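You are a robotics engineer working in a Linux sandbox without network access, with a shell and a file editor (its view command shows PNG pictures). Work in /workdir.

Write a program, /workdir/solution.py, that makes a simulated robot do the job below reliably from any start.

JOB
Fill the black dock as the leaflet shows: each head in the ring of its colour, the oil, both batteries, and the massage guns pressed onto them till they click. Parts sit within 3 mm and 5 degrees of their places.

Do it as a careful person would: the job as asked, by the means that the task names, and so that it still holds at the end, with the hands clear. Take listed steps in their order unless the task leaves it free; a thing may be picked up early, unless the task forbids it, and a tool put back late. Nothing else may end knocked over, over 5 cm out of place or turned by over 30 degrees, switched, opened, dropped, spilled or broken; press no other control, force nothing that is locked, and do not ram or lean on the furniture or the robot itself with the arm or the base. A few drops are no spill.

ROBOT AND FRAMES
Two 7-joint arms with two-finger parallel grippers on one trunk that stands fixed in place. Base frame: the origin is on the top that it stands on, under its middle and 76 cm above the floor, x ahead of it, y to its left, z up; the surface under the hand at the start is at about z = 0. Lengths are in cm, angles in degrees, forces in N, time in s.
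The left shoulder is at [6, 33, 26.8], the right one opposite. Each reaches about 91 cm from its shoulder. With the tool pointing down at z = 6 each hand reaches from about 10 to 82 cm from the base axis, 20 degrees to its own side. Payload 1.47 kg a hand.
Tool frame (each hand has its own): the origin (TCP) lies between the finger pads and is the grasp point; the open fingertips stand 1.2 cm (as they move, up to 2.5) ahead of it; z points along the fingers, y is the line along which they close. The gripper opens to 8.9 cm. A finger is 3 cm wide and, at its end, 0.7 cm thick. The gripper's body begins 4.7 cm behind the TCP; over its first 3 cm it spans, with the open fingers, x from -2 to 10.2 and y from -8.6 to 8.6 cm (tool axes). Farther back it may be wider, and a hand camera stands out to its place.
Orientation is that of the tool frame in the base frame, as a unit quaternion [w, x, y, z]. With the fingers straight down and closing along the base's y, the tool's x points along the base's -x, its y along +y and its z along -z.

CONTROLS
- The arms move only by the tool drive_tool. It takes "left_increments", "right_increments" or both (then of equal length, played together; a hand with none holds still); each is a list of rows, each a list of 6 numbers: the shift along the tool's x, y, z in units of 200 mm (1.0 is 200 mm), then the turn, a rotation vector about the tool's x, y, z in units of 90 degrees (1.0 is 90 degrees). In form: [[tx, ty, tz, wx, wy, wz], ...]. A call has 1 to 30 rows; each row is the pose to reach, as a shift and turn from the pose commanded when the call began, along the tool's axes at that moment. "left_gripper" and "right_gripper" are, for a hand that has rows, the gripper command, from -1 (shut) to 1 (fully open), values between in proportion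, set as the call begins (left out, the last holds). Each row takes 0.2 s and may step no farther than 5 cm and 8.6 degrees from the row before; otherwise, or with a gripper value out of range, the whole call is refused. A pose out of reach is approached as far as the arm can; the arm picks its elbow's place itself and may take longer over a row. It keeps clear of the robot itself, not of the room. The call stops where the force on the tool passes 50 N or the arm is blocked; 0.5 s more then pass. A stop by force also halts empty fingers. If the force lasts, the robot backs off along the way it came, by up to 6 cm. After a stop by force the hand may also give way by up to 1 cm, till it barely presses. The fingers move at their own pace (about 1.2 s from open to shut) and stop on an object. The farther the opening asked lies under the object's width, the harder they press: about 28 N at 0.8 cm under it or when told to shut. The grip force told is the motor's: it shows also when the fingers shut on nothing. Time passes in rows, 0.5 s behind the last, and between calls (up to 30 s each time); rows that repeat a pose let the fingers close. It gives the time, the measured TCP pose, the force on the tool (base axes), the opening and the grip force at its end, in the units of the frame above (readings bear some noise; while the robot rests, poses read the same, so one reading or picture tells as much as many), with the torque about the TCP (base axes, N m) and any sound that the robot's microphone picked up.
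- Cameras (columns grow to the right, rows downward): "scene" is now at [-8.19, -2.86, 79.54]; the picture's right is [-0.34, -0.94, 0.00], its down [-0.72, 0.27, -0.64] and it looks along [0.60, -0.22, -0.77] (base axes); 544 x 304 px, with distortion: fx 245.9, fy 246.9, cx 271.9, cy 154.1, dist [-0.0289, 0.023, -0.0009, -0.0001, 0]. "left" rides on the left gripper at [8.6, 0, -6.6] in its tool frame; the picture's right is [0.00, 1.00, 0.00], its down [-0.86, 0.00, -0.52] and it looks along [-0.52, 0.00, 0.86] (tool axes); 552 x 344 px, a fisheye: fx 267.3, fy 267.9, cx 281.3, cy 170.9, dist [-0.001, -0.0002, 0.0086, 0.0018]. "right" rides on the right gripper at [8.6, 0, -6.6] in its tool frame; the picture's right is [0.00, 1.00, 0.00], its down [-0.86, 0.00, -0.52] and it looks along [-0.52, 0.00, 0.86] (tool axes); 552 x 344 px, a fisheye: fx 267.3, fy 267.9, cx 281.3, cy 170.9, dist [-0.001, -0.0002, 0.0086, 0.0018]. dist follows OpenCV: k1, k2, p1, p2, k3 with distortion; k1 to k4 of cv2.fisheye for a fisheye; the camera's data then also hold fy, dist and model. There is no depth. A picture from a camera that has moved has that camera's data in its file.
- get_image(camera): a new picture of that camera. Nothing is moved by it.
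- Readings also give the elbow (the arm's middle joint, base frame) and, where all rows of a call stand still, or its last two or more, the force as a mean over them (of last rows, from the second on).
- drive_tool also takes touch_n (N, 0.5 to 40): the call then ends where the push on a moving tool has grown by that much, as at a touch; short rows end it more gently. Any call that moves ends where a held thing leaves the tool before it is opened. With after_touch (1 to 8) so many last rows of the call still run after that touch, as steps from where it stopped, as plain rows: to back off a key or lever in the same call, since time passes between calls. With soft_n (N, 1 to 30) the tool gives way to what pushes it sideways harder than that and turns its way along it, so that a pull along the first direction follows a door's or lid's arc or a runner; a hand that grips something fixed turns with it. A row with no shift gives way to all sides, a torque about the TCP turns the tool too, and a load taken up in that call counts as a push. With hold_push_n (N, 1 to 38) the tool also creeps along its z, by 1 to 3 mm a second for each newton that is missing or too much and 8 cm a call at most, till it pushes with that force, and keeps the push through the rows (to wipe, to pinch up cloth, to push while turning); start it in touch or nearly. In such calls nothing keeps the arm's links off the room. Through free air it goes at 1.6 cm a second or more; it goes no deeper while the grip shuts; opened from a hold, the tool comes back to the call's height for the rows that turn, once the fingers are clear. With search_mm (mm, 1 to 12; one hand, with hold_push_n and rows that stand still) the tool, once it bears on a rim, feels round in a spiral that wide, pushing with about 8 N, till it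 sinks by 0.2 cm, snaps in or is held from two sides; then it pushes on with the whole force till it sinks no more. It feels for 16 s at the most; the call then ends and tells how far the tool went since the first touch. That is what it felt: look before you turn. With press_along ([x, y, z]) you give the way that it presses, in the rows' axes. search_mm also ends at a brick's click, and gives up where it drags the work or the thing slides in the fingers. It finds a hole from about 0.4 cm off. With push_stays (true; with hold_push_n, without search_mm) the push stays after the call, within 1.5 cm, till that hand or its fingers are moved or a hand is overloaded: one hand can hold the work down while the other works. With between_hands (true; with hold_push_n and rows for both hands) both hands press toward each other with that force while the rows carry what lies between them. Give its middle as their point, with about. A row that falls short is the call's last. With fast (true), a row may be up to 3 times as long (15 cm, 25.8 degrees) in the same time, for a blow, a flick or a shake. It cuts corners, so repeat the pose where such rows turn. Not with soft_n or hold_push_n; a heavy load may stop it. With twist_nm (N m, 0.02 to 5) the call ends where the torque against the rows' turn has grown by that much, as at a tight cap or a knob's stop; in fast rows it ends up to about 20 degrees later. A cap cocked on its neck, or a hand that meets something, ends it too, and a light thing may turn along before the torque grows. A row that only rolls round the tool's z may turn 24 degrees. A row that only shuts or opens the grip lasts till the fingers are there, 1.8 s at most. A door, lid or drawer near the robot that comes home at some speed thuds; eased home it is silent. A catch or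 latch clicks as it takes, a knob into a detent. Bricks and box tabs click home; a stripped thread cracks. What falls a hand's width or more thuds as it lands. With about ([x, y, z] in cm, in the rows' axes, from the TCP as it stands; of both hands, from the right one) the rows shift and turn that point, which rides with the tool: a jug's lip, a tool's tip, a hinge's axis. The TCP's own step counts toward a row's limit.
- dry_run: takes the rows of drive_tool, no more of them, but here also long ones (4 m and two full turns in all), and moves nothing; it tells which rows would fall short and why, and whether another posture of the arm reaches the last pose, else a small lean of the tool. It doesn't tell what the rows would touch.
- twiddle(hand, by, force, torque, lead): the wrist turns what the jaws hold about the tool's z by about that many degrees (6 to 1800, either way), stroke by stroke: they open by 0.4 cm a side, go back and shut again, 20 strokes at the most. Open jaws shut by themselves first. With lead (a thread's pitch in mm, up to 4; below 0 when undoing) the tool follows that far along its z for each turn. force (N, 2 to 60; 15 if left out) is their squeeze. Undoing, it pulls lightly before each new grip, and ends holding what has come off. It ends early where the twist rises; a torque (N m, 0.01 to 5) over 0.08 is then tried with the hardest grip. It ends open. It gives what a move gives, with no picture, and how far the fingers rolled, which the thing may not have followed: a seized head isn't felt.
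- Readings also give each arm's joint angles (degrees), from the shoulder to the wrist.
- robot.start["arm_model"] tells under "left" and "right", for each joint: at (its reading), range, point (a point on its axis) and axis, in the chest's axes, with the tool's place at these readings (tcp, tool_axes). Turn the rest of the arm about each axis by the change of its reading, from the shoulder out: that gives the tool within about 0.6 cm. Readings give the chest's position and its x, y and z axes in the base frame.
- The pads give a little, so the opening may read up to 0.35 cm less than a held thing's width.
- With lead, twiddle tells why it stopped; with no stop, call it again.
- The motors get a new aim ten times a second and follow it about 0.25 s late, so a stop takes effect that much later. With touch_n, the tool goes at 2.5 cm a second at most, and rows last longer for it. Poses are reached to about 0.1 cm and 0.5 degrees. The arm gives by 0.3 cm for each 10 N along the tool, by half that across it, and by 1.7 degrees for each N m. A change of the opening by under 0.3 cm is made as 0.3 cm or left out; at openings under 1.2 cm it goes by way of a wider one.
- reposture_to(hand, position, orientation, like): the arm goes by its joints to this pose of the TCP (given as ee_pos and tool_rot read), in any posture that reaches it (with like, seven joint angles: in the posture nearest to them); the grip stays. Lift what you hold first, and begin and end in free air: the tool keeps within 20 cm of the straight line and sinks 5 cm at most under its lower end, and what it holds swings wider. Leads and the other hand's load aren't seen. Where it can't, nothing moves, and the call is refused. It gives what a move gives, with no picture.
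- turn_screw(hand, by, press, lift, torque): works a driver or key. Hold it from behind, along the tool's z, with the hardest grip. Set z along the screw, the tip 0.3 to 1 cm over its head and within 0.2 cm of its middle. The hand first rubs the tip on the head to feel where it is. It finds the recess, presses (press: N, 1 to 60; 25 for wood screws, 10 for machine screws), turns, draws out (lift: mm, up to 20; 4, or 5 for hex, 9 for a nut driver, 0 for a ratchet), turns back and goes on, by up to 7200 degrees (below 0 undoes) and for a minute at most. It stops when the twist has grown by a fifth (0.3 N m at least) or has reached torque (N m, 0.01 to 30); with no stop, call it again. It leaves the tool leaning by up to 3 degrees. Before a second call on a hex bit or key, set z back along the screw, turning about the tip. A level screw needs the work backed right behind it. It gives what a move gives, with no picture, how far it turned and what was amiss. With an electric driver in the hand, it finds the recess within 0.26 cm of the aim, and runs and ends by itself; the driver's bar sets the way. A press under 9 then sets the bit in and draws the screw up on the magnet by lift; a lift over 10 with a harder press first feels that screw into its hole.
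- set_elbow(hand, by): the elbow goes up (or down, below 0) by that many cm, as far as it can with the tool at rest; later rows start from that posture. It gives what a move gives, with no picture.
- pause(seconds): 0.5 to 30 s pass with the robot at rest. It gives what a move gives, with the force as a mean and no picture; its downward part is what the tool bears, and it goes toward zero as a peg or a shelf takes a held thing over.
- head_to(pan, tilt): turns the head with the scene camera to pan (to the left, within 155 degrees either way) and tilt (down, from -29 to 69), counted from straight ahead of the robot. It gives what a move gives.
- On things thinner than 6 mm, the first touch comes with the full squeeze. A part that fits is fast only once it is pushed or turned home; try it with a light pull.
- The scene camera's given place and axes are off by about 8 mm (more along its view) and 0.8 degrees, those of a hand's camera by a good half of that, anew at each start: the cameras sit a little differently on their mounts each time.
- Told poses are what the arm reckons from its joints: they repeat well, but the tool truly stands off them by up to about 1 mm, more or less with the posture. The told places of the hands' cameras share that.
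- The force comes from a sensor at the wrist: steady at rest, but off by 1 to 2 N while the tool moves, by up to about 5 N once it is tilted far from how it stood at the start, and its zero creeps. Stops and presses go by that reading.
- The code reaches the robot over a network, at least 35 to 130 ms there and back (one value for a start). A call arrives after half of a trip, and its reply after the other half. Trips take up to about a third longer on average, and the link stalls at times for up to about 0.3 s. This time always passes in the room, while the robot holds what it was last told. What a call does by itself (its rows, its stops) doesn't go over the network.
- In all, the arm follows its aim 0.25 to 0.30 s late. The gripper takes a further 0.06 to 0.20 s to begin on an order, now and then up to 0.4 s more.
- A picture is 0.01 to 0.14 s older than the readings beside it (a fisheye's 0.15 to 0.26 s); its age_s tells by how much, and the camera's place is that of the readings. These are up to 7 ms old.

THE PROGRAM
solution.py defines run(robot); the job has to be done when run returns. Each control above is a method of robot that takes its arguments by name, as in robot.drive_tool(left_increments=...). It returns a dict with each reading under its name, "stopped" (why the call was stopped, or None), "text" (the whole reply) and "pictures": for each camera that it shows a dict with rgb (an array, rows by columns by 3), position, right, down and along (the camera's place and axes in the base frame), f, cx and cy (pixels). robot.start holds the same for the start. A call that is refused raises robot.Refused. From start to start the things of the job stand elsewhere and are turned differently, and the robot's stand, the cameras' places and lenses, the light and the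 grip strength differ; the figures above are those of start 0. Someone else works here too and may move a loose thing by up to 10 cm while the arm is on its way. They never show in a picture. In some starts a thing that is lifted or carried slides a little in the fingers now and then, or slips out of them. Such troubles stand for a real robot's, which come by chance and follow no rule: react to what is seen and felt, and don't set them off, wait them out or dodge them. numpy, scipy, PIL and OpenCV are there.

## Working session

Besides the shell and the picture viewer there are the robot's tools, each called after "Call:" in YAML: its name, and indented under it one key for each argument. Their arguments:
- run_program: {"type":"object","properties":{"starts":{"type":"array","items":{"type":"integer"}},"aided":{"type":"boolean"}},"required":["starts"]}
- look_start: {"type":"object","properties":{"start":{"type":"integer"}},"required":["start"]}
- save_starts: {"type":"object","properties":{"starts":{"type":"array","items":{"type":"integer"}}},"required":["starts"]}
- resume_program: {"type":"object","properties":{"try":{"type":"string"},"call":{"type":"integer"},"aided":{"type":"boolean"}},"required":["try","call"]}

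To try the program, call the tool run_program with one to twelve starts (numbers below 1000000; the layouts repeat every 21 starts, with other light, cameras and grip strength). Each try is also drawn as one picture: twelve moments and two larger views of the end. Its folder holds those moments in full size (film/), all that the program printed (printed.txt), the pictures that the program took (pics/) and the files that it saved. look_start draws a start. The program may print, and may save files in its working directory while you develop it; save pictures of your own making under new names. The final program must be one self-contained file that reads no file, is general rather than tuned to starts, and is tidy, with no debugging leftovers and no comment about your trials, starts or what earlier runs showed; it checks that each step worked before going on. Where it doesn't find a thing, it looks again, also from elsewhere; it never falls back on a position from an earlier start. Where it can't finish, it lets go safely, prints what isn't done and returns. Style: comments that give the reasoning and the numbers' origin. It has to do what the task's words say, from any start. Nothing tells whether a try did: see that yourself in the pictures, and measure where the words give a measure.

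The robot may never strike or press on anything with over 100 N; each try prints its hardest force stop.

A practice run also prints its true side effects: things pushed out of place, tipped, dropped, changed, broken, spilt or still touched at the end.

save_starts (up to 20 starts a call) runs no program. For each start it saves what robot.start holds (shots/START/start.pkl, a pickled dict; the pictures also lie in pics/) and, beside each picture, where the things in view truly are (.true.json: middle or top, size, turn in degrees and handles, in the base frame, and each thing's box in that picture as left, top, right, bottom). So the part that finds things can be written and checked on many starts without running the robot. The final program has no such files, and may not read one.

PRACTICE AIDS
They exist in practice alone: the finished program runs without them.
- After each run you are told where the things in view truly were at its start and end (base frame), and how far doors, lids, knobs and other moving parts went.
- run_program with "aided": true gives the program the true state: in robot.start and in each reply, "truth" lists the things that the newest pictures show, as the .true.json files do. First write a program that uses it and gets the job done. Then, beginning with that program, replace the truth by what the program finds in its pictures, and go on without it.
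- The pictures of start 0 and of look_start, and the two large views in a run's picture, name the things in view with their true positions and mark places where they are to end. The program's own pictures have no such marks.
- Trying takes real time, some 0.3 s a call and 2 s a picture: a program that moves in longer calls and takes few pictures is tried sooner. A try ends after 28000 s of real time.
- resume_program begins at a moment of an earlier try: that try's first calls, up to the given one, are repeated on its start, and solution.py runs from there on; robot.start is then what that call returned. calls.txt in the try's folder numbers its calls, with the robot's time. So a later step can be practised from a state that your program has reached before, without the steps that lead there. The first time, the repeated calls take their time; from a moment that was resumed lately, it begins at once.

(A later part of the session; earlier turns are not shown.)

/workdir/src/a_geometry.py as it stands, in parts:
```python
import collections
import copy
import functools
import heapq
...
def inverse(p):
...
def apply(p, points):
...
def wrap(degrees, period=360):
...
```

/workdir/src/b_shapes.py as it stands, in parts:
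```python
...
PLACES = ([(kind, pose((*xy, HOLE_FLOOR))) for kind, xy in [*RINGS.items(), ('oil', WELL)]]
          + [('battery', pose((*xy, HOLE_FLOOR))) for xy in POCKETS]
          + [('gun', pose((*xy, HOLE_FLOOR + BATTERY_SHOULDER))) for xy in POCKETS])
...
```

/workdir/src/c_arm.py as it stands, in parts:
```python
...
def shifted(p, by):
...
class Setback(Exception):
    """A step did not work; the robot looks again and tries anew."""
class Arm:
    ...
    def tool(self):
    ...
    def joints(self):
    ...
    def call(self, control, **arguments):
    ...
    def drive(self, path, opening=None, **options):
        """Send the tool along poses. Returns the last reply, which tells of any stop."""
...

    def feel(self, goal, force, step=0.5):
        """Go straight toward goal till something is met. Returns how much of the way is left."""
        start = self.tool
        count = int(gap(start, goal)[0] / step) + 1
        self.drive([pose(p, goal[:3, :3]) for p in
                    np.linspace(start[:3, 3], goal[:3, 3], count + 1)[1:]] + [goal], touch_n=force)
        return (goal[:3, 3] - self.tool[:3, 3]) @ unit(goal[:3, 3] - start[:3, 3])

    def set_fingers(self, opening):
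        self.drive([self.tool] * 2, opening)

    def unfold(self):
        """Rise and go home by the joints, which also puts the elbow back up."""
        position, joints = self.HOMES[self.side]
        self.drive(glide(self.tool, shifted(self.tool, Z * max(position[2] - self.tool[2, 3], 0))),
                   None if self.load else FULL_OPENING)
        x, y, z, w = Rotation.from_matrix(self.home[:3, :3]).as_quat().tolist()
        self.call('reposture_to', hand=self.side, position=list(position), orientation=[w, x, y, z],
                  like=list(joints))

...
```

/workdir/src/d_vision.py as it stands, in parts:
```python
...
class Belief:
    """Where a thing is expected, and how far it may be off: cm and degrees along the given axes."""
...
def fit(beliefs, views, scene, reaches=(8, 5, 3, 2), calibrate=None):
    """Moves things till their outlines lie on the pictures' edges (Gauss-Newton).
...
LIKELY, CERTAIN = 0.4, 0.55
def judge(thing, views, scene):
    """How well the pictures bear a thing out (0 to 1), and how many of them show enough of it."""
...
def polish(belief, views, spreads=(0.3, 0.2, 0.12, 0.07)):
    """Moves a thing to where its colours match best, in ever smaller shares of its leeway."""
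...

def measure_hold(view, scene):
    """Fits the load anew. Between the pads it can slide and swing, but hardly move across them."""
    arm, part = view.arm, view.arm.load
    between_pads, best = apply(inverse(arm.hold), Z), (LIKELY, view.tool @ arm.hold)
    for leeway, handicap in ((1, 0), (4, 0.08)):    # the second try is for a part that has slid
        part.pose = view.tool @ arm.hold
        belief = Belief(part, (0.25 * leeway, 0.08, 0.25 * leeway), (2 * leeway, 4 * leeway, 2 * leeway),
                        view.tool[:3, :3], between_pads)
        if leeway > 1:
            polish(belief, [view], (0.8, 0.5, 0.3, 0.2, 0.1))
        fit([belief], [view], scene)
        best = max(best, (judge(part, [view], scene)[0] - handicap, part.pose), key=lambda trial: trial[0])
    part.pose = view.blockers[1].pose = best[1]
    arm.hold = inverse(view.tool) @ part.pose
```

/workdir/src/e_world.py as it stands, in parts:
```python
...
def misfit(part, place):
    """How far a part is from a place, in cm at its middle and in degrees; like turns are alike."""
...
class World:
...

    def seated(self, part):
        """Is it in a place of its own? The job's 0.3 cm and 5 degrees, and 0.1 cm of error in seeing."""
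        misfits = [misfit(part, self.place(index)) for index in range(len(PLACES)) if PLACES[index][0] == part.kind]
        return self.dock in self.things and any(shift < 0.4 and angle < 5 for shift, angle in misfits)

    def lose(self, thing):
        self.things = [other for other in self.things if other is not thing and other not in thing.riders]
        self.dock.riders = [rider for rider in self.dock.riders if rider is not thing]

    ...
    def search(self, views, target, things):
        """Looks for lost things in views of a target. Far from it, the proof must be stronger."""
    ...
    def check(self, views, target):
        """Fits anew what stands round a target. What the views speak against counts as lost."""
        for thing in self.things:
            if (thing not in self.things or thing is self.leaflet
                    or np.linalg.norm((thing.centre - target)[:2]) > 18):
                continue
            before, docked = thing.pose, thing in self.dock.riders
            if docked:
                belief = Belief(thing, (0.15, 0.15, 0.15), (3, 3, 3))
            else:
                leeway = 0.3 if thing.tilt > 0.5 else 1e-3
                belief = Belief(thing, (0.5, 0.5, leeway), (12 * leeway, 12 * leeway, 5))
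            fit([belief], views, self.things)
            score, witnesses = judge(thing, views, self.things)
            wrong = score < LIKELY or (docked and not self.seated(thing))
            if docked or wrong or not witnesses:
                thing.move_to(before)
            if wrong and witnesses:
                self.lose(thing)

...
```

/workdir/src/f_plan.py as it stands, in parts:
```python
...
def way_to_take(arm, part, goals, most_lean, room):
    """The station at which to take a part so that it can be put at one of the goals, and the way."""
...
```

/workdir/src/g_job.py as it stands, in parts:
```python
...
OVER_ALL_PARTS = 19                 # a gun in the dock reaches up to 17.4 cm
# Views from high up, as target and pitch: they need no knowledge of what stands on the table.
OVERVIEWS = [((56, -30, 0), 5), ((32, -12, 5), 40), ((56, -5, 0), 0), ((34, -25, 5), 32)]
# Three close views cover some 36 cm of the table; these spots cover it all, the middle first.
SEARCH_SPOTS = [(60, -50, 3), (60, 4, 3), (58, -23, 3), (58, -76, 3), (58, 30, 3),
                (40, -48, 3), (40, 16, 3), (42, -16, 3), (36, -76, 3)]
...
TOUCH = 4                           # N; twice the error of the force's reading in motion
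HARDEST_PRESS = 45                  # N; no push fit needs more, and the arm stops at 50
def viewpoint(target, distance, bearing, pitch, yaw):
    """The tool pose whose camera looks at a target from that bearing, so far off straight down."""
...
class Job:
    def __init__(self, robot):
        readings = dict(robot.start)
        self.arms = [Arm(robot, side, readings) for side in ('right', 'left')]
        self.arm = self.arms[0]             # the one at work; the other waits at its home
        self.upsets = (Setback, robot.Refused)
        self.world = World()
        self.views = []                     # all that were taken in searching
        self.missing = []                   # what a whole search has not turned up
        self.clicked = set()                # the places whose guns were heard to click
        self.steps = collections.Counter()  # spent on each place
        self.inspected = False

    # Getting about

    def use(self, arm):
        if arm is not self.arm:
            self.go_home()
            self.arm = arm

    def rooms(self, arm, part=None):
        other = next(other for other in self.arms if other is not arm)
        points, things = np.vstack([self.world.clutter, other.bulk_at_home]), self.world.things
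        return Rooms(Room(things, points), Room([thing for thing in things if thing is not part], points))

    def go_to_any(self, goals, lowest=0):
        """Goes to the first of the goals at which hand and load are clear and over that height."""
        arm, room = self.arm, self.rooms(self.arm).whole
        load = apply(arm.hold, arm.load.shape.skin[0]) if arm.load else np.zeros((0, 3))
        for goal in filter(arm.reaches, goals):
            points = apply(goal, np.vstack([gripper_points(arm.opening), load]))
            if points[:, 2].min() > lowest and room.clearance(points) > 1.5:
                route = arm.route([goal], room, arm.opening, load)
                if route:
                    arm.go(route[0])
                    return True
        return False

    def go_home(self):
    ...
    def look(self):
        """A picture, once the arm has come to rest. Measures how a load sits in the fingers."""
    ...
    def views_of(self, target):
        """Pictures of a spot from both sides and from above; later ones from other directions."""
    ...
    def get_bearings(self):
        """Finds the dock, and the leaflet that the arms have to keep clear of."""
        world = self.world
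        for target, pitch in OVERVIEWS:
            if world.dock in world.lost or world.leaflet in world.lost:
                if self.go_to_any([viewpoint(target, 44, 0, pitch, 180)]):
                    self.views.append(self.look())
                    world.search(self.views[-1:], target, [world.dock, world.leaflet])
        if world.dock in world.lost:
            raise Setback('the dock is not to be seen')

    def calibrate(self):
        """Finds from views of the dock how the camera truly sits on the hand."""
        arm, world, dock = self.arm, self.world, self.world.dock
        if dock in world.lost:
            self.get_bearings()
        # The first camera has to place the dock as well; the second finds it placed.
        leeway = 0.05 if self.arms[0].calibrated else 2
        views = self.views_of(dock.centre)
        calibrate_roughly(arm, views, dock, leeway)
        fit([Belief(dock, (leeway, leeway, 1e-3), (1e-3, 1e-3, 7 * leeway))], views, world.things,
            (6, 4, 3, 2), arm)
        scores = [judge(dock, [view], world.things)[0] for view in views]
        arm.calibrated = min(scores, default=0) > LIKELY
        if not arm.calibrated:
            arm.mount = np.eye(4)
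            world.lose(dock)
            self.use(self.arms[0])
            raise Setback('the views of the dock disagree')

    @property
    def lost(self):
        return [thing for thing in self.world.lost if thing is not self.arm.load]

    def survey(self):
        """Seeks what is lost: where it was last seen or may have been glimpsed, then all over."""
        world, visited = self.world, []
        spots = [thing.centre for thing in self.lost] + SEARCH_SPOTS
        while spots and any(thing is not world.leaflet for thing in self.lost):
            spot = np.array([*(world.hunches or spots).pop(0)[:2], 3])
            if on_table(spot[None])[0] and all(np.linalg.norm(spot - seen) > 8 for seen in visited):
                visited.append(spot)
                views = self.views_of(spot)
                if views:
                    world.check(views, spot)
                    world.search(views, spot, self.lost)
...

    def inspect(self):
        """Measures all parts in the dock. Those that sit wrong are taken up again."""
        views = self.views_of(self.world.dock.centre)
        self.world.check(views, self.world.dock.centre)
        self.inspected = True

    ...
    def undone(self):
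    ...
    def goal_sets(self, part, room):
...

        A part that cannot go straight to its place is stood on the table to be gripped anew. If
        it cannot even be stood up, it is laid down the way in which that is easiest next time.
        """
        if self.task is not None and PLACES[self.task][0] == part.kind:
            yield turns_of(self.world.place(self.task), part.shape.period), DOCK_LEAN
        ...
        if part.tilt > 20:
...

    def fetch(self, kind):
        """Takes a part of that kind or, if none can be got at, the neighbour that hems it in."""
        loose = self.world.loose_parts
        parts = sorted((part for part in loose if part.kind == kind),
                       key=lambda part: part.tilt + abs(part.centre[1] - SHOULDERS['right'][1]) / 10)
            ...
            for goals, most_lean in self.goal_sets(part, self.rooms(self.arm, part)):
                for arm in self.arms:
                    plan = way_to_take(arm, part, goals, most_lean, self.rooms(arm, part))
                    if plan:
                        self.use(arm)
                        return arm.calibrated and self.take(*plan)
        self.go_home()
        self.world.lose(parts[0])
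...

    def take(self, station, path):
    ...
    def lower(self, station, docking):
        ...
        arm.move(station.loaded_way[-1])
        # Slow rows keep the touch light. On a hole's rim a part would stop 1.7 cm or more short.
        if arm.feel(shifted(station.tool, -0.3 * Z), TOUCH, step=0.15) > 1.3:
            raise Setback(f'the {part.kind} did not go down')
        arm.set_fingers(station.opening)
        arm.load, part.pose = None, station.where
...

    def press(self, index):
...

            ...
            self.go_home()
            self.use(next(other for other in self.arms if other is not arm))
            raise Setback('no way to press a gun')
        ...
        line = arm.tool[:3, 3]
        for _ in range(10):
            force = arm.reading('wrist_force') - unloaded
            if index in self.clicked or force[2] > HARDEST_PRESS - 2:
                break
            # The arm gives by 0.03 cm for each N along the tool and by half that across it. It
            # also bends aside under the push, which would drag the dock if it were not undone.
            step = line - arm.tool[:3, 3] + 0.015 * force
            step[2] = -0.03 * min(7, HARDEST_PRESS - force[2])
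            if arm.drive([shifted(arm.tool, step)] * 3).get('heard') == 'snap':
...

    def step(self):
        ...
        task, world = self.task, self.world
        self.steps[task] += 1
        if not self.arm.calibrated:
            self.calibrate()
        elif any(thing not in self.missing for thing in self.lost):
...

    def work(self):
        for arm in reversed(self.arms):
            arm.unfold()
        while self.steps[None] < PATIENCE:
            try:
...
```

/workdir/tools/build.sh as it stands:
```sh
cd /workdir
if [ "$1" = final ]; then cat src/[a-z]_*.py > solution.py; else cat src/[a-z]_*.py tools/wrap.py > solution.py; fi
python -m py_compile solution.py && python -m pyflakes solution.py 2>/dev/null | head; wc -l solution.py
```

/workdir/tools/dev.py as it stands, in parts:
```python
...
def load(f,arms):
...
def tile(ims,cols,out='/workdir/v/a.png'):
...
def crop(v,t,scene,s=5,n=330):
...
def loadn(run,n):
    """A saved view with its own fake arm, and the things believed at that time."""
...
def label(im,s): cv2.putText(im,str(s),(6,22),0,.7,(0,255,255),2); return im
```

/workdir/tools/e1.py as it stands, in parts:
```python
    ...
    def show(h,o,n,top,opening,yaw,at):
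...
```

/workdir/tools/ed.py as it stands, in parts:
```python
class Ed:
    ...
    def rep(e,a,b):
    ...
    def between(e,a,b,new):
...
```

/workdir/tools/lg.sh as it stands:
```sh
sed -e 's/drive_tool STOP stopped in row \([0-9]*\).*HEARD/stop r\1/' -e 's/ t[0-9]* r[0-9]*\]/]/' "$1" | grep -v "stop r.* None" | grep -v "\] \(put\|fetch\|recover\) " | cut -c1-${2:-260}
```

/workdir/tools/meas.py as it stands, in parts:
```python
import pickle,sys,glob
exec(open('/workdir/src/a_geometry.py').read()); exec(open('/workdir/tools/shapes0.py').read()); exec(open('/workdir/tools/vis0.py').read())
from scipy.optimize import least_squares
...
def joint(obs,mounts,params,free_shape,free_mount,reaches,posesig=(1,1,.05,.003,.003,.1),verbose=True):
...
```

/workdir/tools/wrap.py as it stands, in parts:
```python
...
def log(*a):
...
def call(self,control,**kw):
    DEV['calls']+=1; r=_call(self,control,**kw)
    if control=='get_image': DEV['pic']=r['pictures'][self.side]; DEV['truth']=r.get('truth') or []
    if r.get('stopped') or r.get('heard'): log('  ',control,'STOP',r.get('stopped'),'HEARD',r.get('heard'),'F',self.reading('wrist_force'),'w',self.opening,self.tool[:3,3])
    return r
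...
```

```bash
cd /workdir; cat > /tmp/e.py <<'E'
exec(open('/workdir/tools/ed.py').read())
a=Ed('c_arm.py')
a.rep('''    def set_fingers(self, opening):''','''    def feel_for_hole(self, force):
        """Presses the load down on the rim that it has met, and feels round till it sinks in."""
        self.drive([self.tool] * 3, hold_push_n=force, search_mm=4, press_along=(-self.tool[2, :3]).tolist())

    def set_fingers(self, opening):''')
a.rep('''    def unfold(self):''','''    def raise_elbow(self):
        """Round trips of the hand let the elbow sag to one side, which shows in the third joint."""
        if abs(self.joints[2]) > 25:
            with contextlib.suppress(self.robot.Refused):
                self.call('set_elbow', hand=self.side, by=30)

    def unfold(self):''')
a.rep('''    def feel(self, goal, force, step=0.5):
        """Go straight toward goal till something is met. Returns how much of the way is left."""
''','''    def feel(self, goal, force, step=0.5):
        """Go straight toward goal till something is met. Returns how much of the way is left."""
''')
Ed('a_geometry.py').rep("import copy\n","import contextlib\nimport copy\n")
v=Ed('d_vision.py')
v.between("def measure_hold",None,'''def measure_hold(view, scene):
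    """Fits the load anew. Between the pads it can slide and swing, but hardly move across them.

    One view tells its turn to some 2 degrees only, which is worse than the grip keeps it. So a
    slide, and then a swing, is believed only where it explains the picture clearly better.
    """
    arm, part = view.arm, view.arm.load
    between_pads, best = apply(inverse(arm.hold), Z), (LIKELY, view.tool @ arm.hold)
    for slide, swing, handicap in ((0.2, 0.05, 0), (1, 0.05, 0.06), (1, 12, 0.12)):
        part.pose = view.tool @ arm.hold
        belief = Belief(part, (slide, 0.08, slide), (swing / 2, swing, swing / 2), view.tool[:3, :3], between_pads)
        if handicap:
            polish(belief, [view], (0.8, 0.5, 0.3, 0.2, 0.1))
        fit([belief], [view], scene)
        best = max(best, (judge(part, [view], scene)[0] - handicap, part.pose), key=lambda trial: trial[0])
    part.pose = view.blockers[1].pose = best[1]
    arm.hold = inverse(view.tool) @ part.pose
''')
w=Ed('e_world.py')
w.between("    def seated(self","    def lose(self",'''    def seated(self, part, witnesses=2):
        """Is it in a place of its own, within the job's 0.3 cm and 5 degrees and the error of seeing?

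        A single view is unsure along its line of sight, and only tells a part that sits on a rim.
        """
        most_shift, most_angle = (0.4, 5) if witnesses > 1 else (1, 10)
        misfits = [misfit(part, self.dock.pose @ place) for kind, place in PLACES if kind == part.kind]
        return self.dock in self.things and any(shift < most_shift and angle < most_angle
                                                for shift, angle in misfits)

''')
w.rep("Belief(thing, (0.15, 0.15, 0.15), (3, 3, 3))","Belief(thing, (0.1, 0.1, 0.1), (0.3, 0.3, 3))")
w.rep("not self.seated(thing))\n","not self.seated(thing, witnesses))\n")
j=Ed('g_job.py')
j.between("# Views from high up","# Three close",'''# Views from high up, as target and pitch: they need no knowledge of what stands on the table.
OVERVIEWS = {'dock': [((56, -25, 0), 5), ((56, -5, 0), 0), ((54, -45, 0), 5)],
             'leaflet': [((32, -12, 5), 40), ((34, -25, 5), 32), ((36, 0, 5), 30)]}
''')
j.between("        world = self.world\n        for target, pitch in OVERVIEWS","        if world.dock in world.lost:\n            raise",'''        world = self.world
        for thing in (world.dock, world.leaflet):
            for target, pitch in OVERVIEWS[thing.kind]:
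                if thing in world.lost and self.go_to_any([viewpoint(target, 44, 0, pitch, 180)]):
                    self.views.append(self.look())
                    world.search(self.views[-1:], target, [thing])
''')
j.rep("return [thing for thing in self.world.lost if thing is not self.arm.load]","return [thing for thing in self.world.lost if thing not in (self.arm.load, self.world.leaflet)]")
j.rep("while spots and any(thing is not world.leaflet for thing in self.lost):","while spots and self.lost:")
j.rep("""                visited.append(spot)
""","""                visited.append(spot)
                if not self.arm.load:
                    self.use(self.left if spot[1] > 25 else self.right)
""")
j.rep("""        self.arms = [Arm(robot, side, readings) for side in ('right', 'left')]
        self.arm = self.arms[0]             # the one at work; the other waits at its home
""","""        self.right, self.left = Arm(robot, 'right', readings), Arm(robot, 'left', readings)
        self.arm = self.right               # the one at work; the other waits at its home
""")
j.rep("""        self.inspected = False

    # Getting about

    def use(self, arm):
        if arm is not self.arm:
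            self.go_home()
            self.arm = arm

    def rooms(self, arm, part=None):
        other = next(other for other in self.arms if other is not arm)
        points, things = np.vstack([self.world.clutter, other.bulk_at_home]), self.world.things
""","""        self.misses = 0                     # how often the load has failed to go down
        self.inspected = False

    # Getting about

    def other(self, arm):
        return self.left if arm is self.right else self.right

    def use(self, arm):
        if arm is not self.arm:
            self.go_home()
            self.arm = arm
        if not arm.calibrated:
            self.calibrate()

    def rooms(self, arm, part=None):
        points, things = np.vstack([self.world.clutter, self.other(arm).bulk_at_home]), self.world.things
""")
j.rep("""        arm, room = self.arm, self.rooms(self.arm).whole
""","""        arm, room = self.arm, self.rooms(self.arm).whole
        arm.raise_elbow()
""")
j.rep("""        arm = self.arm
        if arm.load and arm.opening < arm.width - 1:
            arm.load.pose""","""        arm = self.arm
        arm.call('pause', seconds=1.5)      # emptied fingers take that long to shut
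        if arm.load and arm.opening < arm.width - 1:
            arm.load.pose""")
j.rep("leeway = 0.05 if self.arms[0].calibrated else 2","leeway = 2 if arm is self.right else 0.05")
j.rep("""            world.lose(dock)
            self.use(self.arms[0])
""","""            world.lose(dock)
            self.go_home()
            self.arm = self.right
""")
j.rep("""        views = self.views_of(self.world.dock.centre)
        self.world.check(views, self.world.dock.centre)
""","""        self.use(self.right)
        self.world.check(self.views_of(self.world.dock.centre), self.world.dock.centre)
""")
j.rep("""        A part that cannot go straight to its place is stood on the table to be gripped anew. If
        it cannot even be stood up, it is laid down the way in which that is easiest next time.
        \"\"\"
        if self.task is not None and PLACES[self.task][0] == part.kind:""","""        A part that cannot go straight to its place is stood on the table to be gripped anew. So
        is one that has missed it twice: it may have rolled between the pads, which does not show.
        If it cannot even be stood up, it is laid down the way in which that is easiest next time.
        \"\"\"
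        if self.task is not None and PLACES[self.task][0] == part.kind and self.misses < 2:""")
j.rep("""        loose = self.world.loose_parts
""","""        loose, self.misses = self.world.loose_parts, 0
""")
j.rep("""                for arm in self.arms:
                    plan = way_to_take(arm, part, goals, most_lean, self.rooms(arm, part))
                    if plan:
                        self.use(arm)
                        return arm.calibrated and self.take(*plan)
""","""                for arm in (self.right, self.left):
                    plan = way_to_take(arm, part, goals, most_lean, self.rooms(arm, part))
                    if plan:
                        return self.take(*plan) if arm is self.arm else self.use(arm)
""")
j.rep("""        # Slow rows keep the touch light. On a hole's rim a part would stop 1.7 cm or more short.
        if arm.feel(shifted(station.tool, -0.3 * Z), TOUCH, step=0.15) > 1.3:
            raise Setback(f'the {part.kind} did not go down')
""","""        # Slow rows keep the touch light. On a hole's rim a part stops 1.7 cm or more short.
        if arm.feel(shifted(station.tool, -0.3 * Z), TOUCH, step=0.15) > 1.1 and docking:
            arm.feel_for_hole(1.5 * TOUCH)
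        if arm.tool[2, 3] - station.tool[2, 3] > 0.8:
            self.misses += 1
            raise Setback(f'the {part.kind} did not go down')
""")
j.rep("self.use(next(other for other in self.arms if other is not arm))","self.use(self.other(arm))")
j.rep("""            self.go_home()
            self.use(self.other(arm))""","""            self.use(self.other(arm))""")
j.rep("for _ in range(10):\n            force","for _ in range(20):\n            force")
j.rep("""            # The arm gives by 0.03 cm for each N along the tool and by half that across it. It
            # also bends aside under the push, which would drag the dock if it were not undone.
""","""            # A step of 0.3 cm adds 4 to 10 N. Across the tool the arm gives 0.015 cm for each N;
            # it bends aside under the push, which would drag the dock if it were not undone.
""")
j.rep("step[2] = -0.03 * min(7, HARDEST_PRESS - force[2])","step[2] = -0.03 * min(10, HARDEST_PRESS - force[2])")
j.rep("""        self.steps[task] += 1
        if not""","""        self.steps[task] += 1
        self.arm.raise_elbow()
        if not""")
j.rep("""        for arm in reversed(self.arms):
            arm.unfold()
""","""        self.left.unfold()
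        self.right.unfold()
""")
E
python /tmp/e.py
python - <<'E'
s=open('/workdir/tools/wrap.py').read()
s=s.replace("    if r.get('stopped') or r.get('heard'):","    if control=='set_elbow': log('   elbow',q0.round(),self.joints.round())\n    if kw.get('search_mm'): log('   SEARCH',r['text'][:420].replace('\\n',' '))\n    if r.get('stopped') or r.get('heard'):").replace("DEV['calls']+=1;","DEV['calls']+=1; q0=self.joints;")
open('/workdir/tools/wrap.py','w').write(s)
E
sh tools/build.sh
```

```text
1818 solution.py
```

Call:
run_program:
  starts: [0,2,5,9,14,16]
  aided: true

```text
start 0: the program ran to its end; ended at 661 s after 301 calls; force stops 0; side effects: none; picture: runs/016_start0/film.png
truly, at the start (base frame, cm): massage gun dock middle [51.3, -27.1, 1.4], turned 10.0 degrees; ball massage head middle [62.0, -4.9, 3.9], turned 94.0 degrees; flat massage head middle [60.8, 11.1, 3.0], turned 94.0 degrees; bullet massage head middle [63.5, -47.4, 3.8], turned 87.0 degrees; fork massage head middle [58.8, 2.9, 3.6], turned 142.0 degrees; wedge massage head middle [62.8, -63.4, 3.6], turned 87.0 degrees; cushion massage head middle [61.7, -52.3, 3.5], turned 107.0 degrees; massage oil bottle middle [54.9, -44.4, 5.4], turned 87.0 degrees; gun battery middle [54.0, -65.4, 4.1], turned 87.0 degrees; gun battery middle [52.0, 12.9, 4.1], turned 94.0 degrees; massage gun middle [54.4, -54.9, 6.0], turned 177.0 degrees; massage gun middle [52.7, 2.4, 6.0], turned 4.0 degrees; right massage gun parts tray middle [56.7, 2.8, 1.0], turned 94.0 degrees; massage gun dock leaflet middle [24.0, -11.8, 13.3], turned 96.0 degrees; left massage gun parts tray middle [58.4, -55.2, 1.0], turned 87.0 degrees; table box left latch middle [31.3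, 32.7, 11.9], turned to 148.0 degrees (shut 0.0, open 150.0)
truly, at the end (base frame, cm): massage gun dock middle [51.4, -27.1, 1.4], turned 10.0 degrees; ball massage head middle [45.2, -35.4, 4.3], turned 93.0 degrees; flat massage head middle [52.5, -34.2, 3.4], turned 122.0 degrees; bullet massage head middle [60.0, -33.0, 4.2], turned 80.0 degrees; fork massage head middle [44.2, -29.8, 4.0], turned -171.0 degrees; wedge massage head middle [51.6, -28.4, 4.0], turned 10.0 degrees; cushion massage head middle [59.0, -27.2, 3.9], turned 104.0 degrees; massage oil bottle middle [50.4, -21.2, 5.8], turned 91.0 degrees; gun battery middle [57.7, -20.0, 4.5], turned -171.0 degrees; gun battery middle [43.0, -22.5, 4.5], turned 10.0 degrees; massage gun middle [57.8, -20.5, 11.9], turned 10.0 degrees; massage gun middle [43.1, -23.0, 11.9], turned 9.0 degrees; table box left latch middle [31.3, 32.7, 11.9], turned to 148.0 degrees (shut 0.0, open 150.0); storage box middle [31.0, 50.0, 8.0], turned 91.0 degrees; green t-shirt middle [53.7, 48.0, 3.0], its own corners (two of the hem, then the upper outer ends) [[61.4, 45.9, 0.2], [54.8, 50.9, 0.5], [54.9, 56.6, 0.1], [59.2, 39.1, 0.1]], the middle of its top edge [43.8, 50.5, 0.9], 18% lying open; left massage gun parts tray middle [58.4, -55.2, 1.0], turned 87.0 degrees
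truly, parts that move: table box left latch turns from 0 (shut) to 150 (open) degrees: 148 at the start, 148 to 148 on the way, 148 at the end
The dock is filled and both guns have clicked.
[c301 t661 r680] end

start 2: the program ran to its end; ended at 1413 s after 757 calls; force stops 0; side effects: none; picture: runs/016_start2/film.png
truly, at the start (base frame, cm): massage gun dock middle [59.1, -20.3, 1.4], turned 86.0 degrees; ball massage head middle [64.7, 0.2, 3.9], turned 92.0 degrees; flat massage head middle [64.2, 16.2, 3.0], turned 92.0 degrees; bullet massage head middle [67.7, -44.6, 3.8], turned 81.0 degrees; fork massage head middle [64.5, 8.2, 3.6], turned 92.0 degrees; wedge massage head middle [65.1, -60.4, 3.6], turned 81.0 degrees; cushion massage head middle [64.7, -51.5, 3.5], turned 58.0 degrees; massage oil bottle middle [59.5, -40.6, 5.4], turned 81.0 degrees; gun battery middle [56.1, -61.3, 4.1], turned 81.0 degrees; gun battery middle [55.4, 18.3, 4.1], turned 92.0 degrees; massage gun middle [57.8, -51.0, 6.0], turned 171.0 degrees; massage gun middle [56.8, 2.7, 3.0], turned 4.0 degrees; right massage gun parts tray middle [59.8, 8.0, 1.0], turned 92.0 degrees; massage gun dock leaflet middle [25.2, -14.5, 13.3], turned 88.0 degrees; left massage gun parts tray middle [61.8, -51.7, 1.0], turned 81.0 degrees; table box left latch middle [36.3, 37.7, 11.9], turned to 148.0 degrees (shut 0.0, open 150.0)
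truly, at the end (base frame, cm): massage gun dock middle [59.1, -20.3, 1.4], turned 86.0 degrees; ball massage head middle [65.8, -28.3, 4.3], turned 89.0 degrees; flat massage head middle [66.3, -20.8, 3.4], turned 96.0 degrees; bullet massage head middle [45.9, -40.0, 1.2], turned 120.0 degrees; fork massage head middle [59.9, -27.8, 4.0], turned 86.0 degrees; wedge massage head middle [60.5, -20.4, 4.0], turned -95.0 degrees; cushion massage head middle [61.0, -12.9, 3.9], turned 56.0 degrees; massage oil bottle middle [53.2, -19.8, 5.8], turned 76.0 degrees; gun battery middle [53.7, -12.3, 4.5], turned 85.0 degrees; gun battery middle [52.5, -27.3, 4.5], turned 86.0 degrees; massage gun middle [54.2, -12.3, 11.9], turned 85.0 degrees; massage gun middle [37.4, 20.8, 2.2], turned 115.0 degrees; table box left latch middle [36.3, 37.7, 11.9], turned to 148.0 degrees (shut 0.0, open 150.0); storage box middle [36.0, 55.0, 8.0], turned 91.0 degrees; green t-shirt middle [58.7, 53.0, 3.0], its own corners (two of the hem, then the upper outer ends) [[66.4, 50.9, 0.2], [59.8, 55.9, 0.5], [59.9, 61.6, 0.1], [64.2, 44.1, 0.1]], the middle of its top edge [48.8, 55.5, 0.9], 18% lying open; left massage gun parts tray middle [61.7, -51.7, 1.0], turned 81.0 degrees
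truly, parts that move: table box left latch turns from 0 (shut) to 150 (open) degrees: 148 at the start, 148 to 148 on the way, 148 at the end
Looking again: the bullet did not go down
Looking again: the bullet did not go down
Looking again: the bullet did not go down
Looking again: the bullet did not go down
Looking again: the bullet did not go down
Looking again: the bullet did not go down
Looking again: the bullet did not go down
Looking again: the bullet did not go down
Not done: bullet, gun
[c757 t1412 r1355] end

start 5: the program ran to its end; ended at 716 s after 319 calls; force stops 0; side effects: none; picture: runs/016_start5/film.png
truly, at the start (base frame, cm): massage gun dock middle [59.1, -26.5, 1.4], turned 85.0 degrees; ball massage head middle [68.1, -4.4, 3.9], turned 93.0 degrees; flat massage head middle [67.2, 11.6, 3.0], turned 93.0 degrees; bullet massage head middle [65.0, -47.2, 3.8], turned 98.0 degrees; fork massage head middle [65.9, 1.8, 3.6], turned -100.0 degrees; wedge massage head middle [67.1, -63.0, 3.6], turned 98.0 degrees; cushion massage head middle [66.0, -55.1, 3.5], turned 98.0 degrees; massage oil bottle middle [56.0, -45.7, 5.4], turned 98.0 degrees; gun battery middle [58.8, -66.6, 4.1], turned 98.0 degrees; gun battery middle [58.3, 13.5, 4.1], turned 93.0 degrees; massage gun middle [57.4, -56.1, 6.0], turned -172.0 degrees; massage gun middle [57.2, -0.9, 6.0], turned 85.0 degrees; massage gun dock leaflet middle [31.3, -15.3, 13.3], turned 77.0 degrees; left massage gun parts tray middle [61.4, -55.7, 1.0], turned 98.0 degrees; right massage gun parts tray middle [62.9, 3.3, 1.0], turned 93.0 degrees; table box left latch middle [36.3, 32.7, 11.9], turned to 148.0 degrees (shut 0.0, open 150.0)
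truly, at the end (base frame, cm): massage gun dock middle [59.1, -26.5, 1.4], turned 85.0 degrees; ball massage head middle [65.6, -34.7, 4.3], turned 87.0 degrees; flat massage head middle [66.3, -27.2, 3.4], turned 95.0 degrees; bullet massage head middle [67.0, -19.6, 4.2], turned 94.0 degrees; fork massage head middle [59.9, -34.1, 4.0], turned 85.0 degrees; wedge massage head middle [60.6, -26.6, 4.0], turned 85.0 degrees; cushion massage head middle [61.2, -19.2, 3.9], turned 85.0 degrees; massage oil bottle middle [53.3, -25.9, 5.8], turned 103.0 degrees; gun battery middle [53.9, -18.4, 4.5], turned 85.0 degrees; gun battery middle [52.5, -33.4, 4.5], turned 84.0 degrees; massage gun middle [54.4, -18.5, 11.9], turned 84.0 degrees; massage gun middle [53.0, -33.4, 11.9], turned 84.0 degrees; table box left latch middle [36.3, 32.7, 11.9], turned to 148.0 degrees (shut 0.0, open 150.0); storage box middle [36.0, 50.0, 8.0], turned 91.0 degrees; green t-shirt middle [58.7, 48.0, 3.0], its own corners (two of the hem, then the upper outer ends) [[66.4, 45.9, 0.2], [59.8, 50.9, 0.5], [59.9, 56.6, 0.1], [64.2, 39.1, 0.1]], the middle of its top edge [48.8, 50.5, 0.9], 18% lying open; table box right latch middle [35.7, 67.3, 11.9], turned to 148.0 degrees (shut 0.0, open 150.0)
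truly, parts that move: table box left latch turns from 0 (shut) to 150 (open) degrees: 148 at the start, 148 to 148 on the way, 148 at the end; table box right latch turns from 0 (shut) to 150 (open) degrees: 148 at the start, 148 to 148 on the way, 148 at the end
Looking again: stopped in row 8 (right hand): the held thing left the tool; the commanded pose is now the measured one
The dock is filled and both guns have clicked.
[c319 t716 r729] end

start 9: the program ran to its end; ended at 700 s after 314 calls; force stops 0; side effects: none; picture: runs/016_start9/film.png
truly, at the start (base frame, cm): massage gun dock middle [60.3, -19.5, 1.4], turned -5.0 degrees; ball massage head middle [66.7, -0.3, 3.9], turned 90.0 degrees; flat massage head middle [66.7, 15.7, 3.0], turned 90.0 degrees; bullet massage head middle [66.7, -41.7, 3.8], turned 90.0 degrees; fork massage head middle [64.0, 6.4, 3.6], turned -129.0 degrees; wedge massage head middle [66.7, -57.7, 3.6], turned 90.0 degrees; cushion massage head middle [66.7, -49.7, 3.5], turned 90.0 degrees; massage oil bottle middle [58.0, -39.1, 5.4], turned 90.0 degrees; gun battery middle [58.0, -60.1, 4.1], turned 90.0 degrees; gun battery middle [58.0, 18.1, 4.1], turned 90.0 degrees; massage gun middle [58.0, -49.6, 6.0], turned 180.0 degrees; massage gun middle [58.0, 7.6, 6.0], turned 0.0 degrees; sports vest middle [18.0, -80.7, 3.7], its own corners (two of the hem, then the upper outer ends) [[38.6, -84.7, 0.2], [-4.3, -78.4, 0.9], [8.7, -81.5, 4.1], [31.2, -84.8, 4.0]], the middle of its top edge [20.4, -82.1, 7.2], 30% lying open; shorts middle [16.1, -70.9, 1.0], its own corners (two of the hem, then the upper outer ends) [[42.3, -80.6, 0.2], [37.3, -57.5, 0.2], [-9.2, -63.8, 1.4], [-3.7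, -83.6, 0.2]], the middle of its top edge [-7.2, -72.0, 0.6], 49% lying open; tee shirt middle [16.4, -51.0, 2.2], its own corners (two of the hem, then the upper outer ends) [[-9.1, -39.6, 0.3], [-9.0, -55.9, 0.9], [25.4, -60.5, 3.5], [26.5, -40.3, 4.6]], the middle of its top edge [38.5, -51.4, 0.8], 34% lying open; massage gun dock leaflet middle [28.3, -9.0, 13.3], turned 81.0 degrees
truly, at the end (base frame, cm): massage gun dock middle [60.3, -19.5, 1.4], turned -5.0 degrees; ball massage head middle [52.2, -26.1, 4.3], turned 87.0 degrees; flat massage head middle [59.7, -26.7, 3.4], turned 78.0 degrees; bullet massage head middle [67.2, -27.3, 4.2], turned 88.0 degrees; fork massage head middle [52.7, -20.2, 4.0], turned 176.0 degrees; wedge massage head middle [60.2, -20.8, 4.0], turned 173.0 degrees; cushion massage head middle [67.7, -21.6, 3.9], turned 94.0 degrees; massage oil bottle middle [60.9, -13.5, 5.8], turned 91.0 degrees; gun battery middle [68.3, -14.2, 4.5], turned 175.0 degrees; gun battery middle [53.3, -12.9, 4.5], turned -5.0 degrees; massage gun middle [68.3, -14.7, 11.9], turned -5.0 degrees; massage gun middle [53.3, -13.4, 11.9], turned -6.0 degrees; table box left latch middle [36.3, 37.7, 11.9], turned to 148.0 degrees (shut 0.0, open 150.0); storage box middle [36.0, 55.0, 8.0], turned 91.0 degrees; green t-shirt middle [58.7, 53.0, 3.0], its own corners (two of the hem, then the upper outer ends) [[66.4, 50.9, 0.2], [59.8, 55.9, 0.5], [59.9, 61.6, 0.1], [64.2, 44.1, 0.1]], the middle of its top edge [48.8, 55.5, 0.9], 18% lying open; left massage gun parts tray middle [62.0, -49.7, 1.0], turned 90.0 degrees
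truly, parts that move: table box left latch turns from 0 (shut) to 150 (open) degrees: 148 at the start, 148 to 148 on the way, 148 at the end
The dock is filled and both guns have clicked.
[c314 t700 r722] end

start 14: the program ran to its end; ended at 1074 s after 505 calls; force stops 0; side effects: none; picture: runs/016_start14/film.png
truly, at the start (base frame, cm): massage gun dock middle [57.1, -21.2, 1.4], turned 86.0 degrees; ball massage head middle [64.4, -1.2, 3.9], turned 90.0 degrees; flat massage head middle [64.3, 14.8, 3.0], turned 90.0 degrees; bullet massage head middle [66.7, -41.7, 3.8], turned 90.0 degrees; fork massage head middle [64.3, 6.8, 3.6], turned 90.0 degrees; wedge massage head middle [66.7, -57.7, 3.6], turned 90.0 degrees; cushion massage head middle [65.9, -47.0, 3.5], turned -123.0 degrees; massage oil bottle middle [58.0, -39.1, 5.4], turned 90.0 degrees; gun battery middle [58.0, -60.1, 4.1], turned 90.0 degrees; gun battery middle [55.6, 17.1, 4.1], turned 90.0 degrees; massage gun middle [58.0, -49.6, 6.0], turned 180.0 degrees; massage gun middle [58.1, 1.1, 2.6], turned 61.0 degrees; massage gun dock leaflet middle [23.0, -8.5, 13.3], turned 96.0 degrees; right massage gun parts tray middle [59.6, 6.8, 1.0], turned 90.0 degrees; left massage gun parts tray middle [62.0, -49.7, 1.0], turned 90.0 degrees; tee shirt middle [16.4, -51.0, 2.2], its own corners (two of the hem, then the upper outer ends) [[-9.1, -39.6, 0.3], [-9.0, -55.9, 0.9], [25.4, -60.5, 3.5], [26.5, -40.3, 4.6]], the middle of its top edge [38.5, -51.4, 0.8], 34% lying open
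truly, at the end (base frame, cm): massage gun dock middle [57.1, -21.2, 1.4], turned 86.0 degrees; ball massage head middle [63.8, -29.2, 4.3], turned 91.0 degrees; flat massage head middle [64.4, -21.7, 3.4], turned 88.0 degrees; bullet massage head middle [64.9, -14.3, 4.2], turned 96.0 degrees; fork massage head middle [58.1, -28.7, 4.0], turned 86.0 degrees; wedge massage head middle [58.6, -21.3, 4.0], turned 86.0 degrees; cushion massage head middle [59.1, -13.8, 3.9], turned -127.0 degrees; massage oil bottle middle [51.2, -20.8, 5.8], turned 91.0 degrees; gun battery middle [51.7, -13.4, 4.5], turned 86.0 degrees; gun battery middle [50.6, -28.3, 4.5], turned 86.0 degrees; massage gun middle [52.2, -13.4, 11.9], turned 86.0 degrees; massage gun middle [58.1, 1.1, 2.6], turned 61.0 degrees; table box left latch middle [36.3, 37.7, 11.9], turned to 148.0 degrees (shut 0.0, open 150.0); storage box middle [36.0, 55.0, 8.0], turned 91.0 degrees; green t-shirt middle [58.7, 53.0, 3.0], its own corners (two of the hem, then the upper outer ends) [[66.4, 50.9, 0.2], [59.8, 55.9, 0.5], [59.9, 61.6, 0.1], [64.2, 44.1, 0.1]], the middle of its top edge [48.8, 55.5, 0.9], 18% lying open; left massage gun parts tray middle [62.0, -49.7, 1.0], turned 90.0 degrees
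truly, parts that move: table box left latch turns from 0 (shut) to 150 (open) degrees: 148 at the start, 148 to 148 on the way, 148 at the end
Looking again: no way to take the gun
Looking again: no way to take the gun
Looking again: no way to take the gun
Looking again: no way to take the gun
Looking again: no way to take the gun
Looking again: no way to take the gun
Looking again: no way to take the gun
Looking again: no way to take the gun
Not done: gun
[c505 t1074 r984] end

start 16: the program ran to its end; ended at 1780 s after 1203 calls; force stops 0; side effects: head flat is still touched; picture: runs/016_start16/film.png
truly, at the start (base frame, cm): massage gun dock middle [62.1, -20.2, 1.4], turned 95.0 degrees; ball massage head middle [65.3, 1.8, 3.9], turned 87.0 degrees; flat massage head middle [66.0, 17.8, 3.0], turned 87.0 degrees; bullet massage head middle [65.5, -44.4, 3.8], turned 93.0 degrees; fork massage head middle [65.6, 9.9, 3.6], turned 87.0 degrees; wedge massage head middle [66.4, -60.3, 3.6], turned 93.0 degrees; cushion massage head middle [64.8, -49.6, 3.5], turned -81.0 degrees; massage oil bottle middle [56.7, -42.3, 5.4], turned 93.0 degrees; gun battery middle [57.9, -63.2, 4.1], turned 93.0 degrees; gun battery middle [57.4, 20.6, 4.1], turned 87.0 degrees; massage gun middle [57.3, -52.7, 6.0], turned -177.0 degrees; massage gun middle [57.0, 6.4, 3.0], turned -20.0 degrees; massage gun dock leaflet middle [26.1, -7.3, 13.3], turned 88.0 degrees; left massage gun parts tray middle [61.3, -52.6, 1.0], turned 93.0 degrees; tee shirt middle [16.4, -51.0, 2.2], its own corners (two of the hem, then the upper outer ends) [[-9.1, -39.6, 0.3], [-9.0, -55.9, 0.9], [25.4, -60.5, 3.5], [26.5, -40.3, 4.6]], the middle of its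 top edge [38.5, -51.4, 0.8], 34% lying open; table box left latch middle [36.3, 37.7, 11.9], turned to 148.0 degrees (shut 0.0, open 150.0)
truly, at the end (base frame, cm): massage gun dock middle [62.1, -20.2, 1.4], turned 95.0 degrees; ball massage head middle [65.0, 1.8, 3.9], turned 88.0 degrees; flat massage head middle [65.6, 17.1, 32.5], turned 80.0 degrees; bullet massage head middle [68.6, -12.0, 4.2], turned -112.0 degrees; fork massage head middle [64.2, -27.5, 4.0], turned 96.0 degrees; wedge massage head middle [63.6, -20.0, 4.0], turned 95.0 degrees; cushion massage head middle [62.9, -12.5, 3.9], turned -88.0 degrees; massage oil bottle middle [56.7, -42.3, 5.4], turned 93.0 degrees; gun battery middle [57.9, -63.2, 4.1], turned 93.0 degrees; gun battery middle [56.9, 20.5, 4.1], turned 88.0 degrees; massage gun middle [57.3, -52.7, 6.0], turned -177.0 degrees; massage gun middle [56.7, 6.3, 3.0], turned -19.0 degrees; table box left latch middle [36.3, 37.7, 11.9], turned to 148.0 degrees (shut 0.0, open 150.0); storage box middle [36.0, 55.0, 8.0], turned 91.0 degrees; right massage gun parts tray middle [60.5, 10.0, 1.0], turned 88.0 degrees; green t-shirt middle [58.7, 53.0, 3.0], its own corners (two of the hem, then the upper outer ends) [[66.4, 50.9, 0.2], [59.8, 55.9, 0.5], [59.9, 61.6, 0.1], [64.2, 44.1, 0.1]], the middle of its top edge [48.8, 55.5, 0.9], 18% lying open
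truly, parts that move: table box left latch turns from 0 (shut) to 150 (open) degrees: 148 at the start, 148 to 148 on the way, 148 at the end; table box right latch turns from 0 (shut) to 150 (open) degrees: 148 at the start, 148 to 148 on the way, 148 at the end
Traceback (most recent call last):
  File "solution.py", line 1815, in run
    try: _run(robot)
         ~~~~^^^^^^^
  File "solution.py", line 1728, in run
    job.work()
    ~~~~~~~~^^
  File "solution.py", line 1723, in work
    self.go_home()
    ~~~~~~~~~~~~^^
  File "solution.py", line 1798, in g
    DEV['j']=[]; log(name,self.arm.side[0],x); r=f(self,*a,**k)
                                                 ~^^^^^^^^^^^^^
  File "solution.py", line 1447, in go_home
    self.arm.unfold()
    ~~~~~~~~~~~~~~~^^
  File "solution.py", line 600, in unfold
    self.call('reposture_to', hand=self.side, position=list(position), orientation=[w, x, y, z],
    ~~~~~~~~~^^^^^^^^^^^^^^^^^^^^^^^^^^^^^^^^^^^^^^^^^^^^^^^^^^^^^^^^^^^^^^^^^^^^^^^^^^^^^^^^^^^
  File "solution.py", line 1749, in call
    DEV['calls']+=1; q0=self.joints; r=_call(self,control,**kw)
                                       ~~~~~^^^^^^^^^^^^^^^^^^^
  File "solution.py", line 543, in call
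    reply = getattr(self.robot, control)(**arguments)
Refused: it found no way there; nothing moved
Looking again: it found no way there; nothing moved
Looking again: it found no way there; nothing moved
Looking again: it found no way there; nothing moved
Looking again: it found no way there; nothing moved
Looking again: it found no way there; nothing moved
Looking again: it found no way there; nothing moved
Looking again: it found no way there; nothing moved
Looking again: it found no way there; nothing moved
Refused: it found no way there; nothing moved
[c1203 t1780 r2025] end
```

```bash
cd /workdir; sh tools/lg.sh runs/016_start2/log.txt 250 | sed -n '/take r bullet/,$p' | sed -e 's/SEARCH time.*//' | head -64; grep -m3 SEARCH runs/016_start2/log.txt
```

```text
[c132] take r bullet [ 67.7 -44.6   5.6] y-179 l0 c1.26 q[ 15.   8.  -8. 128.  -4.  30.  14.]
[c135]  check [34] bullet 0.94/1 d0.02 a0.2 err[0.02 0.03 0.03] y-0 t0/0 | tray 0.64/1 d0.34 a0.1 
[c137]  feel left -0.07 F [ 0.2 -0.2 -0.2] off [-0.08 -0.   -0.07]
[c141]  hold 35 bullet ['0.81', '0.81', '0.82'] d [ 0.08  0.01 -0.04] rot [-0. -0. -0.] w2.37 err[ 0.03 -0.03  0.05] y-0 t0/0
[c144]  hold 36 bullet ['0.71', '0.69', '0.87'] d [ 0.61  0.02 -0.63] rot [ -0.1 -11.3   0.2] w2.37 err[ 0.62 -0.06  0.65] y-0 t11/1
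[c144]  check [36] dock 0.85/1 d0.04 a0.1 err[-0.02  0.04  0.02] y-0 t0/0 | ball 0.99/1 d0.13 a1.4  | wedge 0.95/1 d0.08 a1.1  | fork 0.91/1 d0.09 a0.2 
[c147]  hold 37 bullet ['0.90', '0.90', '0.88'] d [ 0.02 -0.02 -0.05] rot [0. 0. 0.] w2.37 err[ 0.5  -0.07  0.86] y0 t0/11
[c147]  check [37] 
[c147] lower r bullet [ 45.1 -39.8   4.3] y165 l11 c1.61 SPOT q[ 11.  -5. -21. 153.  -8.  20.  12.]
[c149]  feel left 1.28 F [ 0.3  0.2 -0.4] off [-0.   -0.06  1.28]
Looking again: the bullet did not go down
[c154]  hold 38 bullet ['0.85', '0.85', '0.90'] d [-0.06  0.02  0.1 ] rot [0. 0. 0.] w2.32 err[ 0.47 -0.13  0.88] y-0 t0/12
[c154]  check [38] 
[c154] lower r bullet [ 45.2 -39.8   4.4] y165 l11 c1.71 SPOT q[ 11.  -4. -22. 153.  -7.  20.  11.]
[c156]  feel left 1.20 F [-0.5  0.   0.4] off [-0.    0.01  1.2 ]
Looking again: the bullet did not go down
[c161]  hold 39 bullet ['0.88', '0.88', '0.91'] d [0.04 0.   0.03] rot [0. 0. 0.] w2.32 err[ 0.51 -0.2   0.89] y-0 t0/12
[c161]  check [39] 
[c161] lower r bullet [ 45.1 -39.7   4.4] y165 l11 c1.73 SPOT q[ 11.  -4. -21. 153.  -6.  20.  10.]
[c163]  feel left 1.16 F [-0.5  0.   0.2] off [ 0.   -0.05  1.16]
Looking again: the bullet did not go down
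[c168]  hold 40 bullet ['0.86', '0.86', '0.85'] d [-0.03  0.01 -0.  ] rot [0. 0. 0.] w2.32 err[ 0.52 -0.18  0.92] y-0 t0/12
[c168]  check [40] 
[c168] lower r bullet [ 45.2 -39.7   4.4] y165 l11 c1.74 SPOT q[ 11.  -4. -21. 153.  -7.  20.  11.]
[c170]  feel left 1.16 F [0.  0.  0.2] off [-0.09  0.01  1.16]
Looking again: the bullet did not go down
[c175]  hold 41 bullet ['0.87', '0.87', '0.91'] d [-0.01 -0.05 -0.02] rot [0. 0. 0.] w2.32 err[ 0.5  -0.12  0.9 ] y0 t0/11
[c175]  check [41] 
[c175] lower r bullet [ 45.2 -39.8   4.4] y165 l11 c1.73 SPOT q[ 11.  -4. -21. 153.  -7.  20.  10.]
[c177]  feel left 1.17 F [-0.2 -0.2  0.1] off [ 0.04 -0.01  1.17]
Looking again: the bullet did not go down
[c182]  hold 42 bullet ['0.93', '0.95', '0.89'] d [-0.01 -0.   -0.01] rot [0. 0. 0.] w2.32 err[ 0.51 -0.13  0.84] y-0 t0/11
[c182]  check [42] 
[c182] lower r bullet [ 45.2 -39.8   4.4] y165 l11 c1.72 SPOT q[ 10.  -4. -21. 153.  -7.  20.  10.]
[c184]  feel left 1.17 F [-0.2 -0.4  0.2] off [ 0.01 -0.04  1.17]
Looking again: the bullet did not go down
[c189]  hold 43 bullet ['0.90', '0.90', '0.91'] d [-0.01  0.03  0.03] rot [0. 0. 0.] w2.32 err[ 0.45 -0.12  0.86] y-0 t0/11
[c189]  check [43] 
[c189] lower r bullet [ 45.2 -39.8   4.5] y165 l11 c1.75 SPOT q[ 10.  -4. -21. 153.  -6.  20.  10.]
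[c191]  feel left 1.14 F [ 0.1 -0.1 -0.3] off [ 0.06 -0.01  1.14]
Looking again: the bullet did not go down
[c196]  hold 44 bullet ['0.91', '0.91', '0.91'] d [ 0.01  0.01 -0.05] rot [0. 0. 0.] w2.32 err[ 0.46 -0.13  0.89] y0 t0/11
[c196]  check [44] 
[c196] lower r bullet [ 45.2 -39.8   4.4] y165 l11 c1.71 SPOT q[ 10.  -4. -20. 153.  -6.  21.  10.]
[c198]  feel left 1.17 F [-0.8 -0.2  0.1] off [-0.01 -0.06  1.17]
Looking again: the bullet did not go down
[c203]  hold 45 bullet ['0.91', '0.91', '0.87'] d [-0.    0.    0.04] rot [0. 0. 0.] w2.32 err[ 0.49 -0.09  0.89] y0 t0/11
[c203]  check [45] 
[c203] lower r bullet [ 45.2 -39.8   4.5] y165 l11 c1.74 SPOT q[ 10.  -4. -20. 152.  -6.  20.  10.]
[c205]  feel left 1.16 F [-0.1  0.   0. ] off [-0.    0.02  1.16]
Looking again: the bullet did not go down
[c210]  hold 46 bullet ['0.93', '0.93', '0.87'] d [-0.04 -0.02  0.02] rot [ 0. -0.  0.] w2.32 err[ 0.44 -0.1   0.83] y0 t1/12
[c210]  check [46] 
[c210] lower r bullet [ 45.2 -39.8   4.5] y165 l11 c1.77 SPOT q[ 10.  -4. -20. 153.  -8.  20.  12.]
[c212]  feel left 1.12 F [-0.1 -0.1  0. ] off [0.02 0.03 1.12]
Looking again: the bullet did not go down
[c217]  hold 47 bullet ['0.95', '0.95', '0.84'] d [ 0.05  0.02 -0.03] rot [0. 0. 0.] w2.32 err[ 0.49 -0.16  0.9 ] y0 t0/11
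[c217]  check [47] 
[c217] lower r bullet [ 45.2 -39.8   4.4] y165 l11 c1.73 SPOT q[ 10.  -4. -20. 152.  -6.  20.  10.]
[c219]  feel left 1.13 F [-0.1 -0.1  0.1] off [ 0.01 -0.02  1.13]
Looking again: the bullet did not go down
[c224]  hold 48 bullet ['0.94', '0.94', '0.87'] d [0.   0.01 0.02] rot [ 0. -0.  0.] w2.32 err[ 0.47 -0.11  0.81] y0 t1/11
[c224]  check [48] 
[c224] lower r bullet [ 45.2 -39.8   4.5] y165 l11 c1.75 SPOT q[  9.  -4. -20. 153.  -8.  20.  12.]
```

```bash
cd /workdir; cat > /tmp/a.py <<'E'
exec(open('/workdir/tools/dev.py').read())
ims=[]; seen=collections.Counter()
for run in ('016_start2','016_start9'):
  last=None
  for f in sorted(glob.glob('/workdir/runs/%s/p_*.pkl'%run)):
    d=pickle.load(open(f,'rb')); k=d['load']
    if k and k!=last: first=d['hold']; c=0
    last=k
    if k and k!='gun':
        c+=1
        if c==2 and (run[-1]=='2' and k=='bullet' or run[-1]=='9' and seen[k]<1):
            seen[k]+=run[-1]=='9'; v=loadn(run,int(f[-7:-4])); ims.append(label(crop(v,v.arm.load,v.things,s=3,n=480),k))
tile(ims,3)
E
python /tmp/a.py
```

```text
(no output)
```

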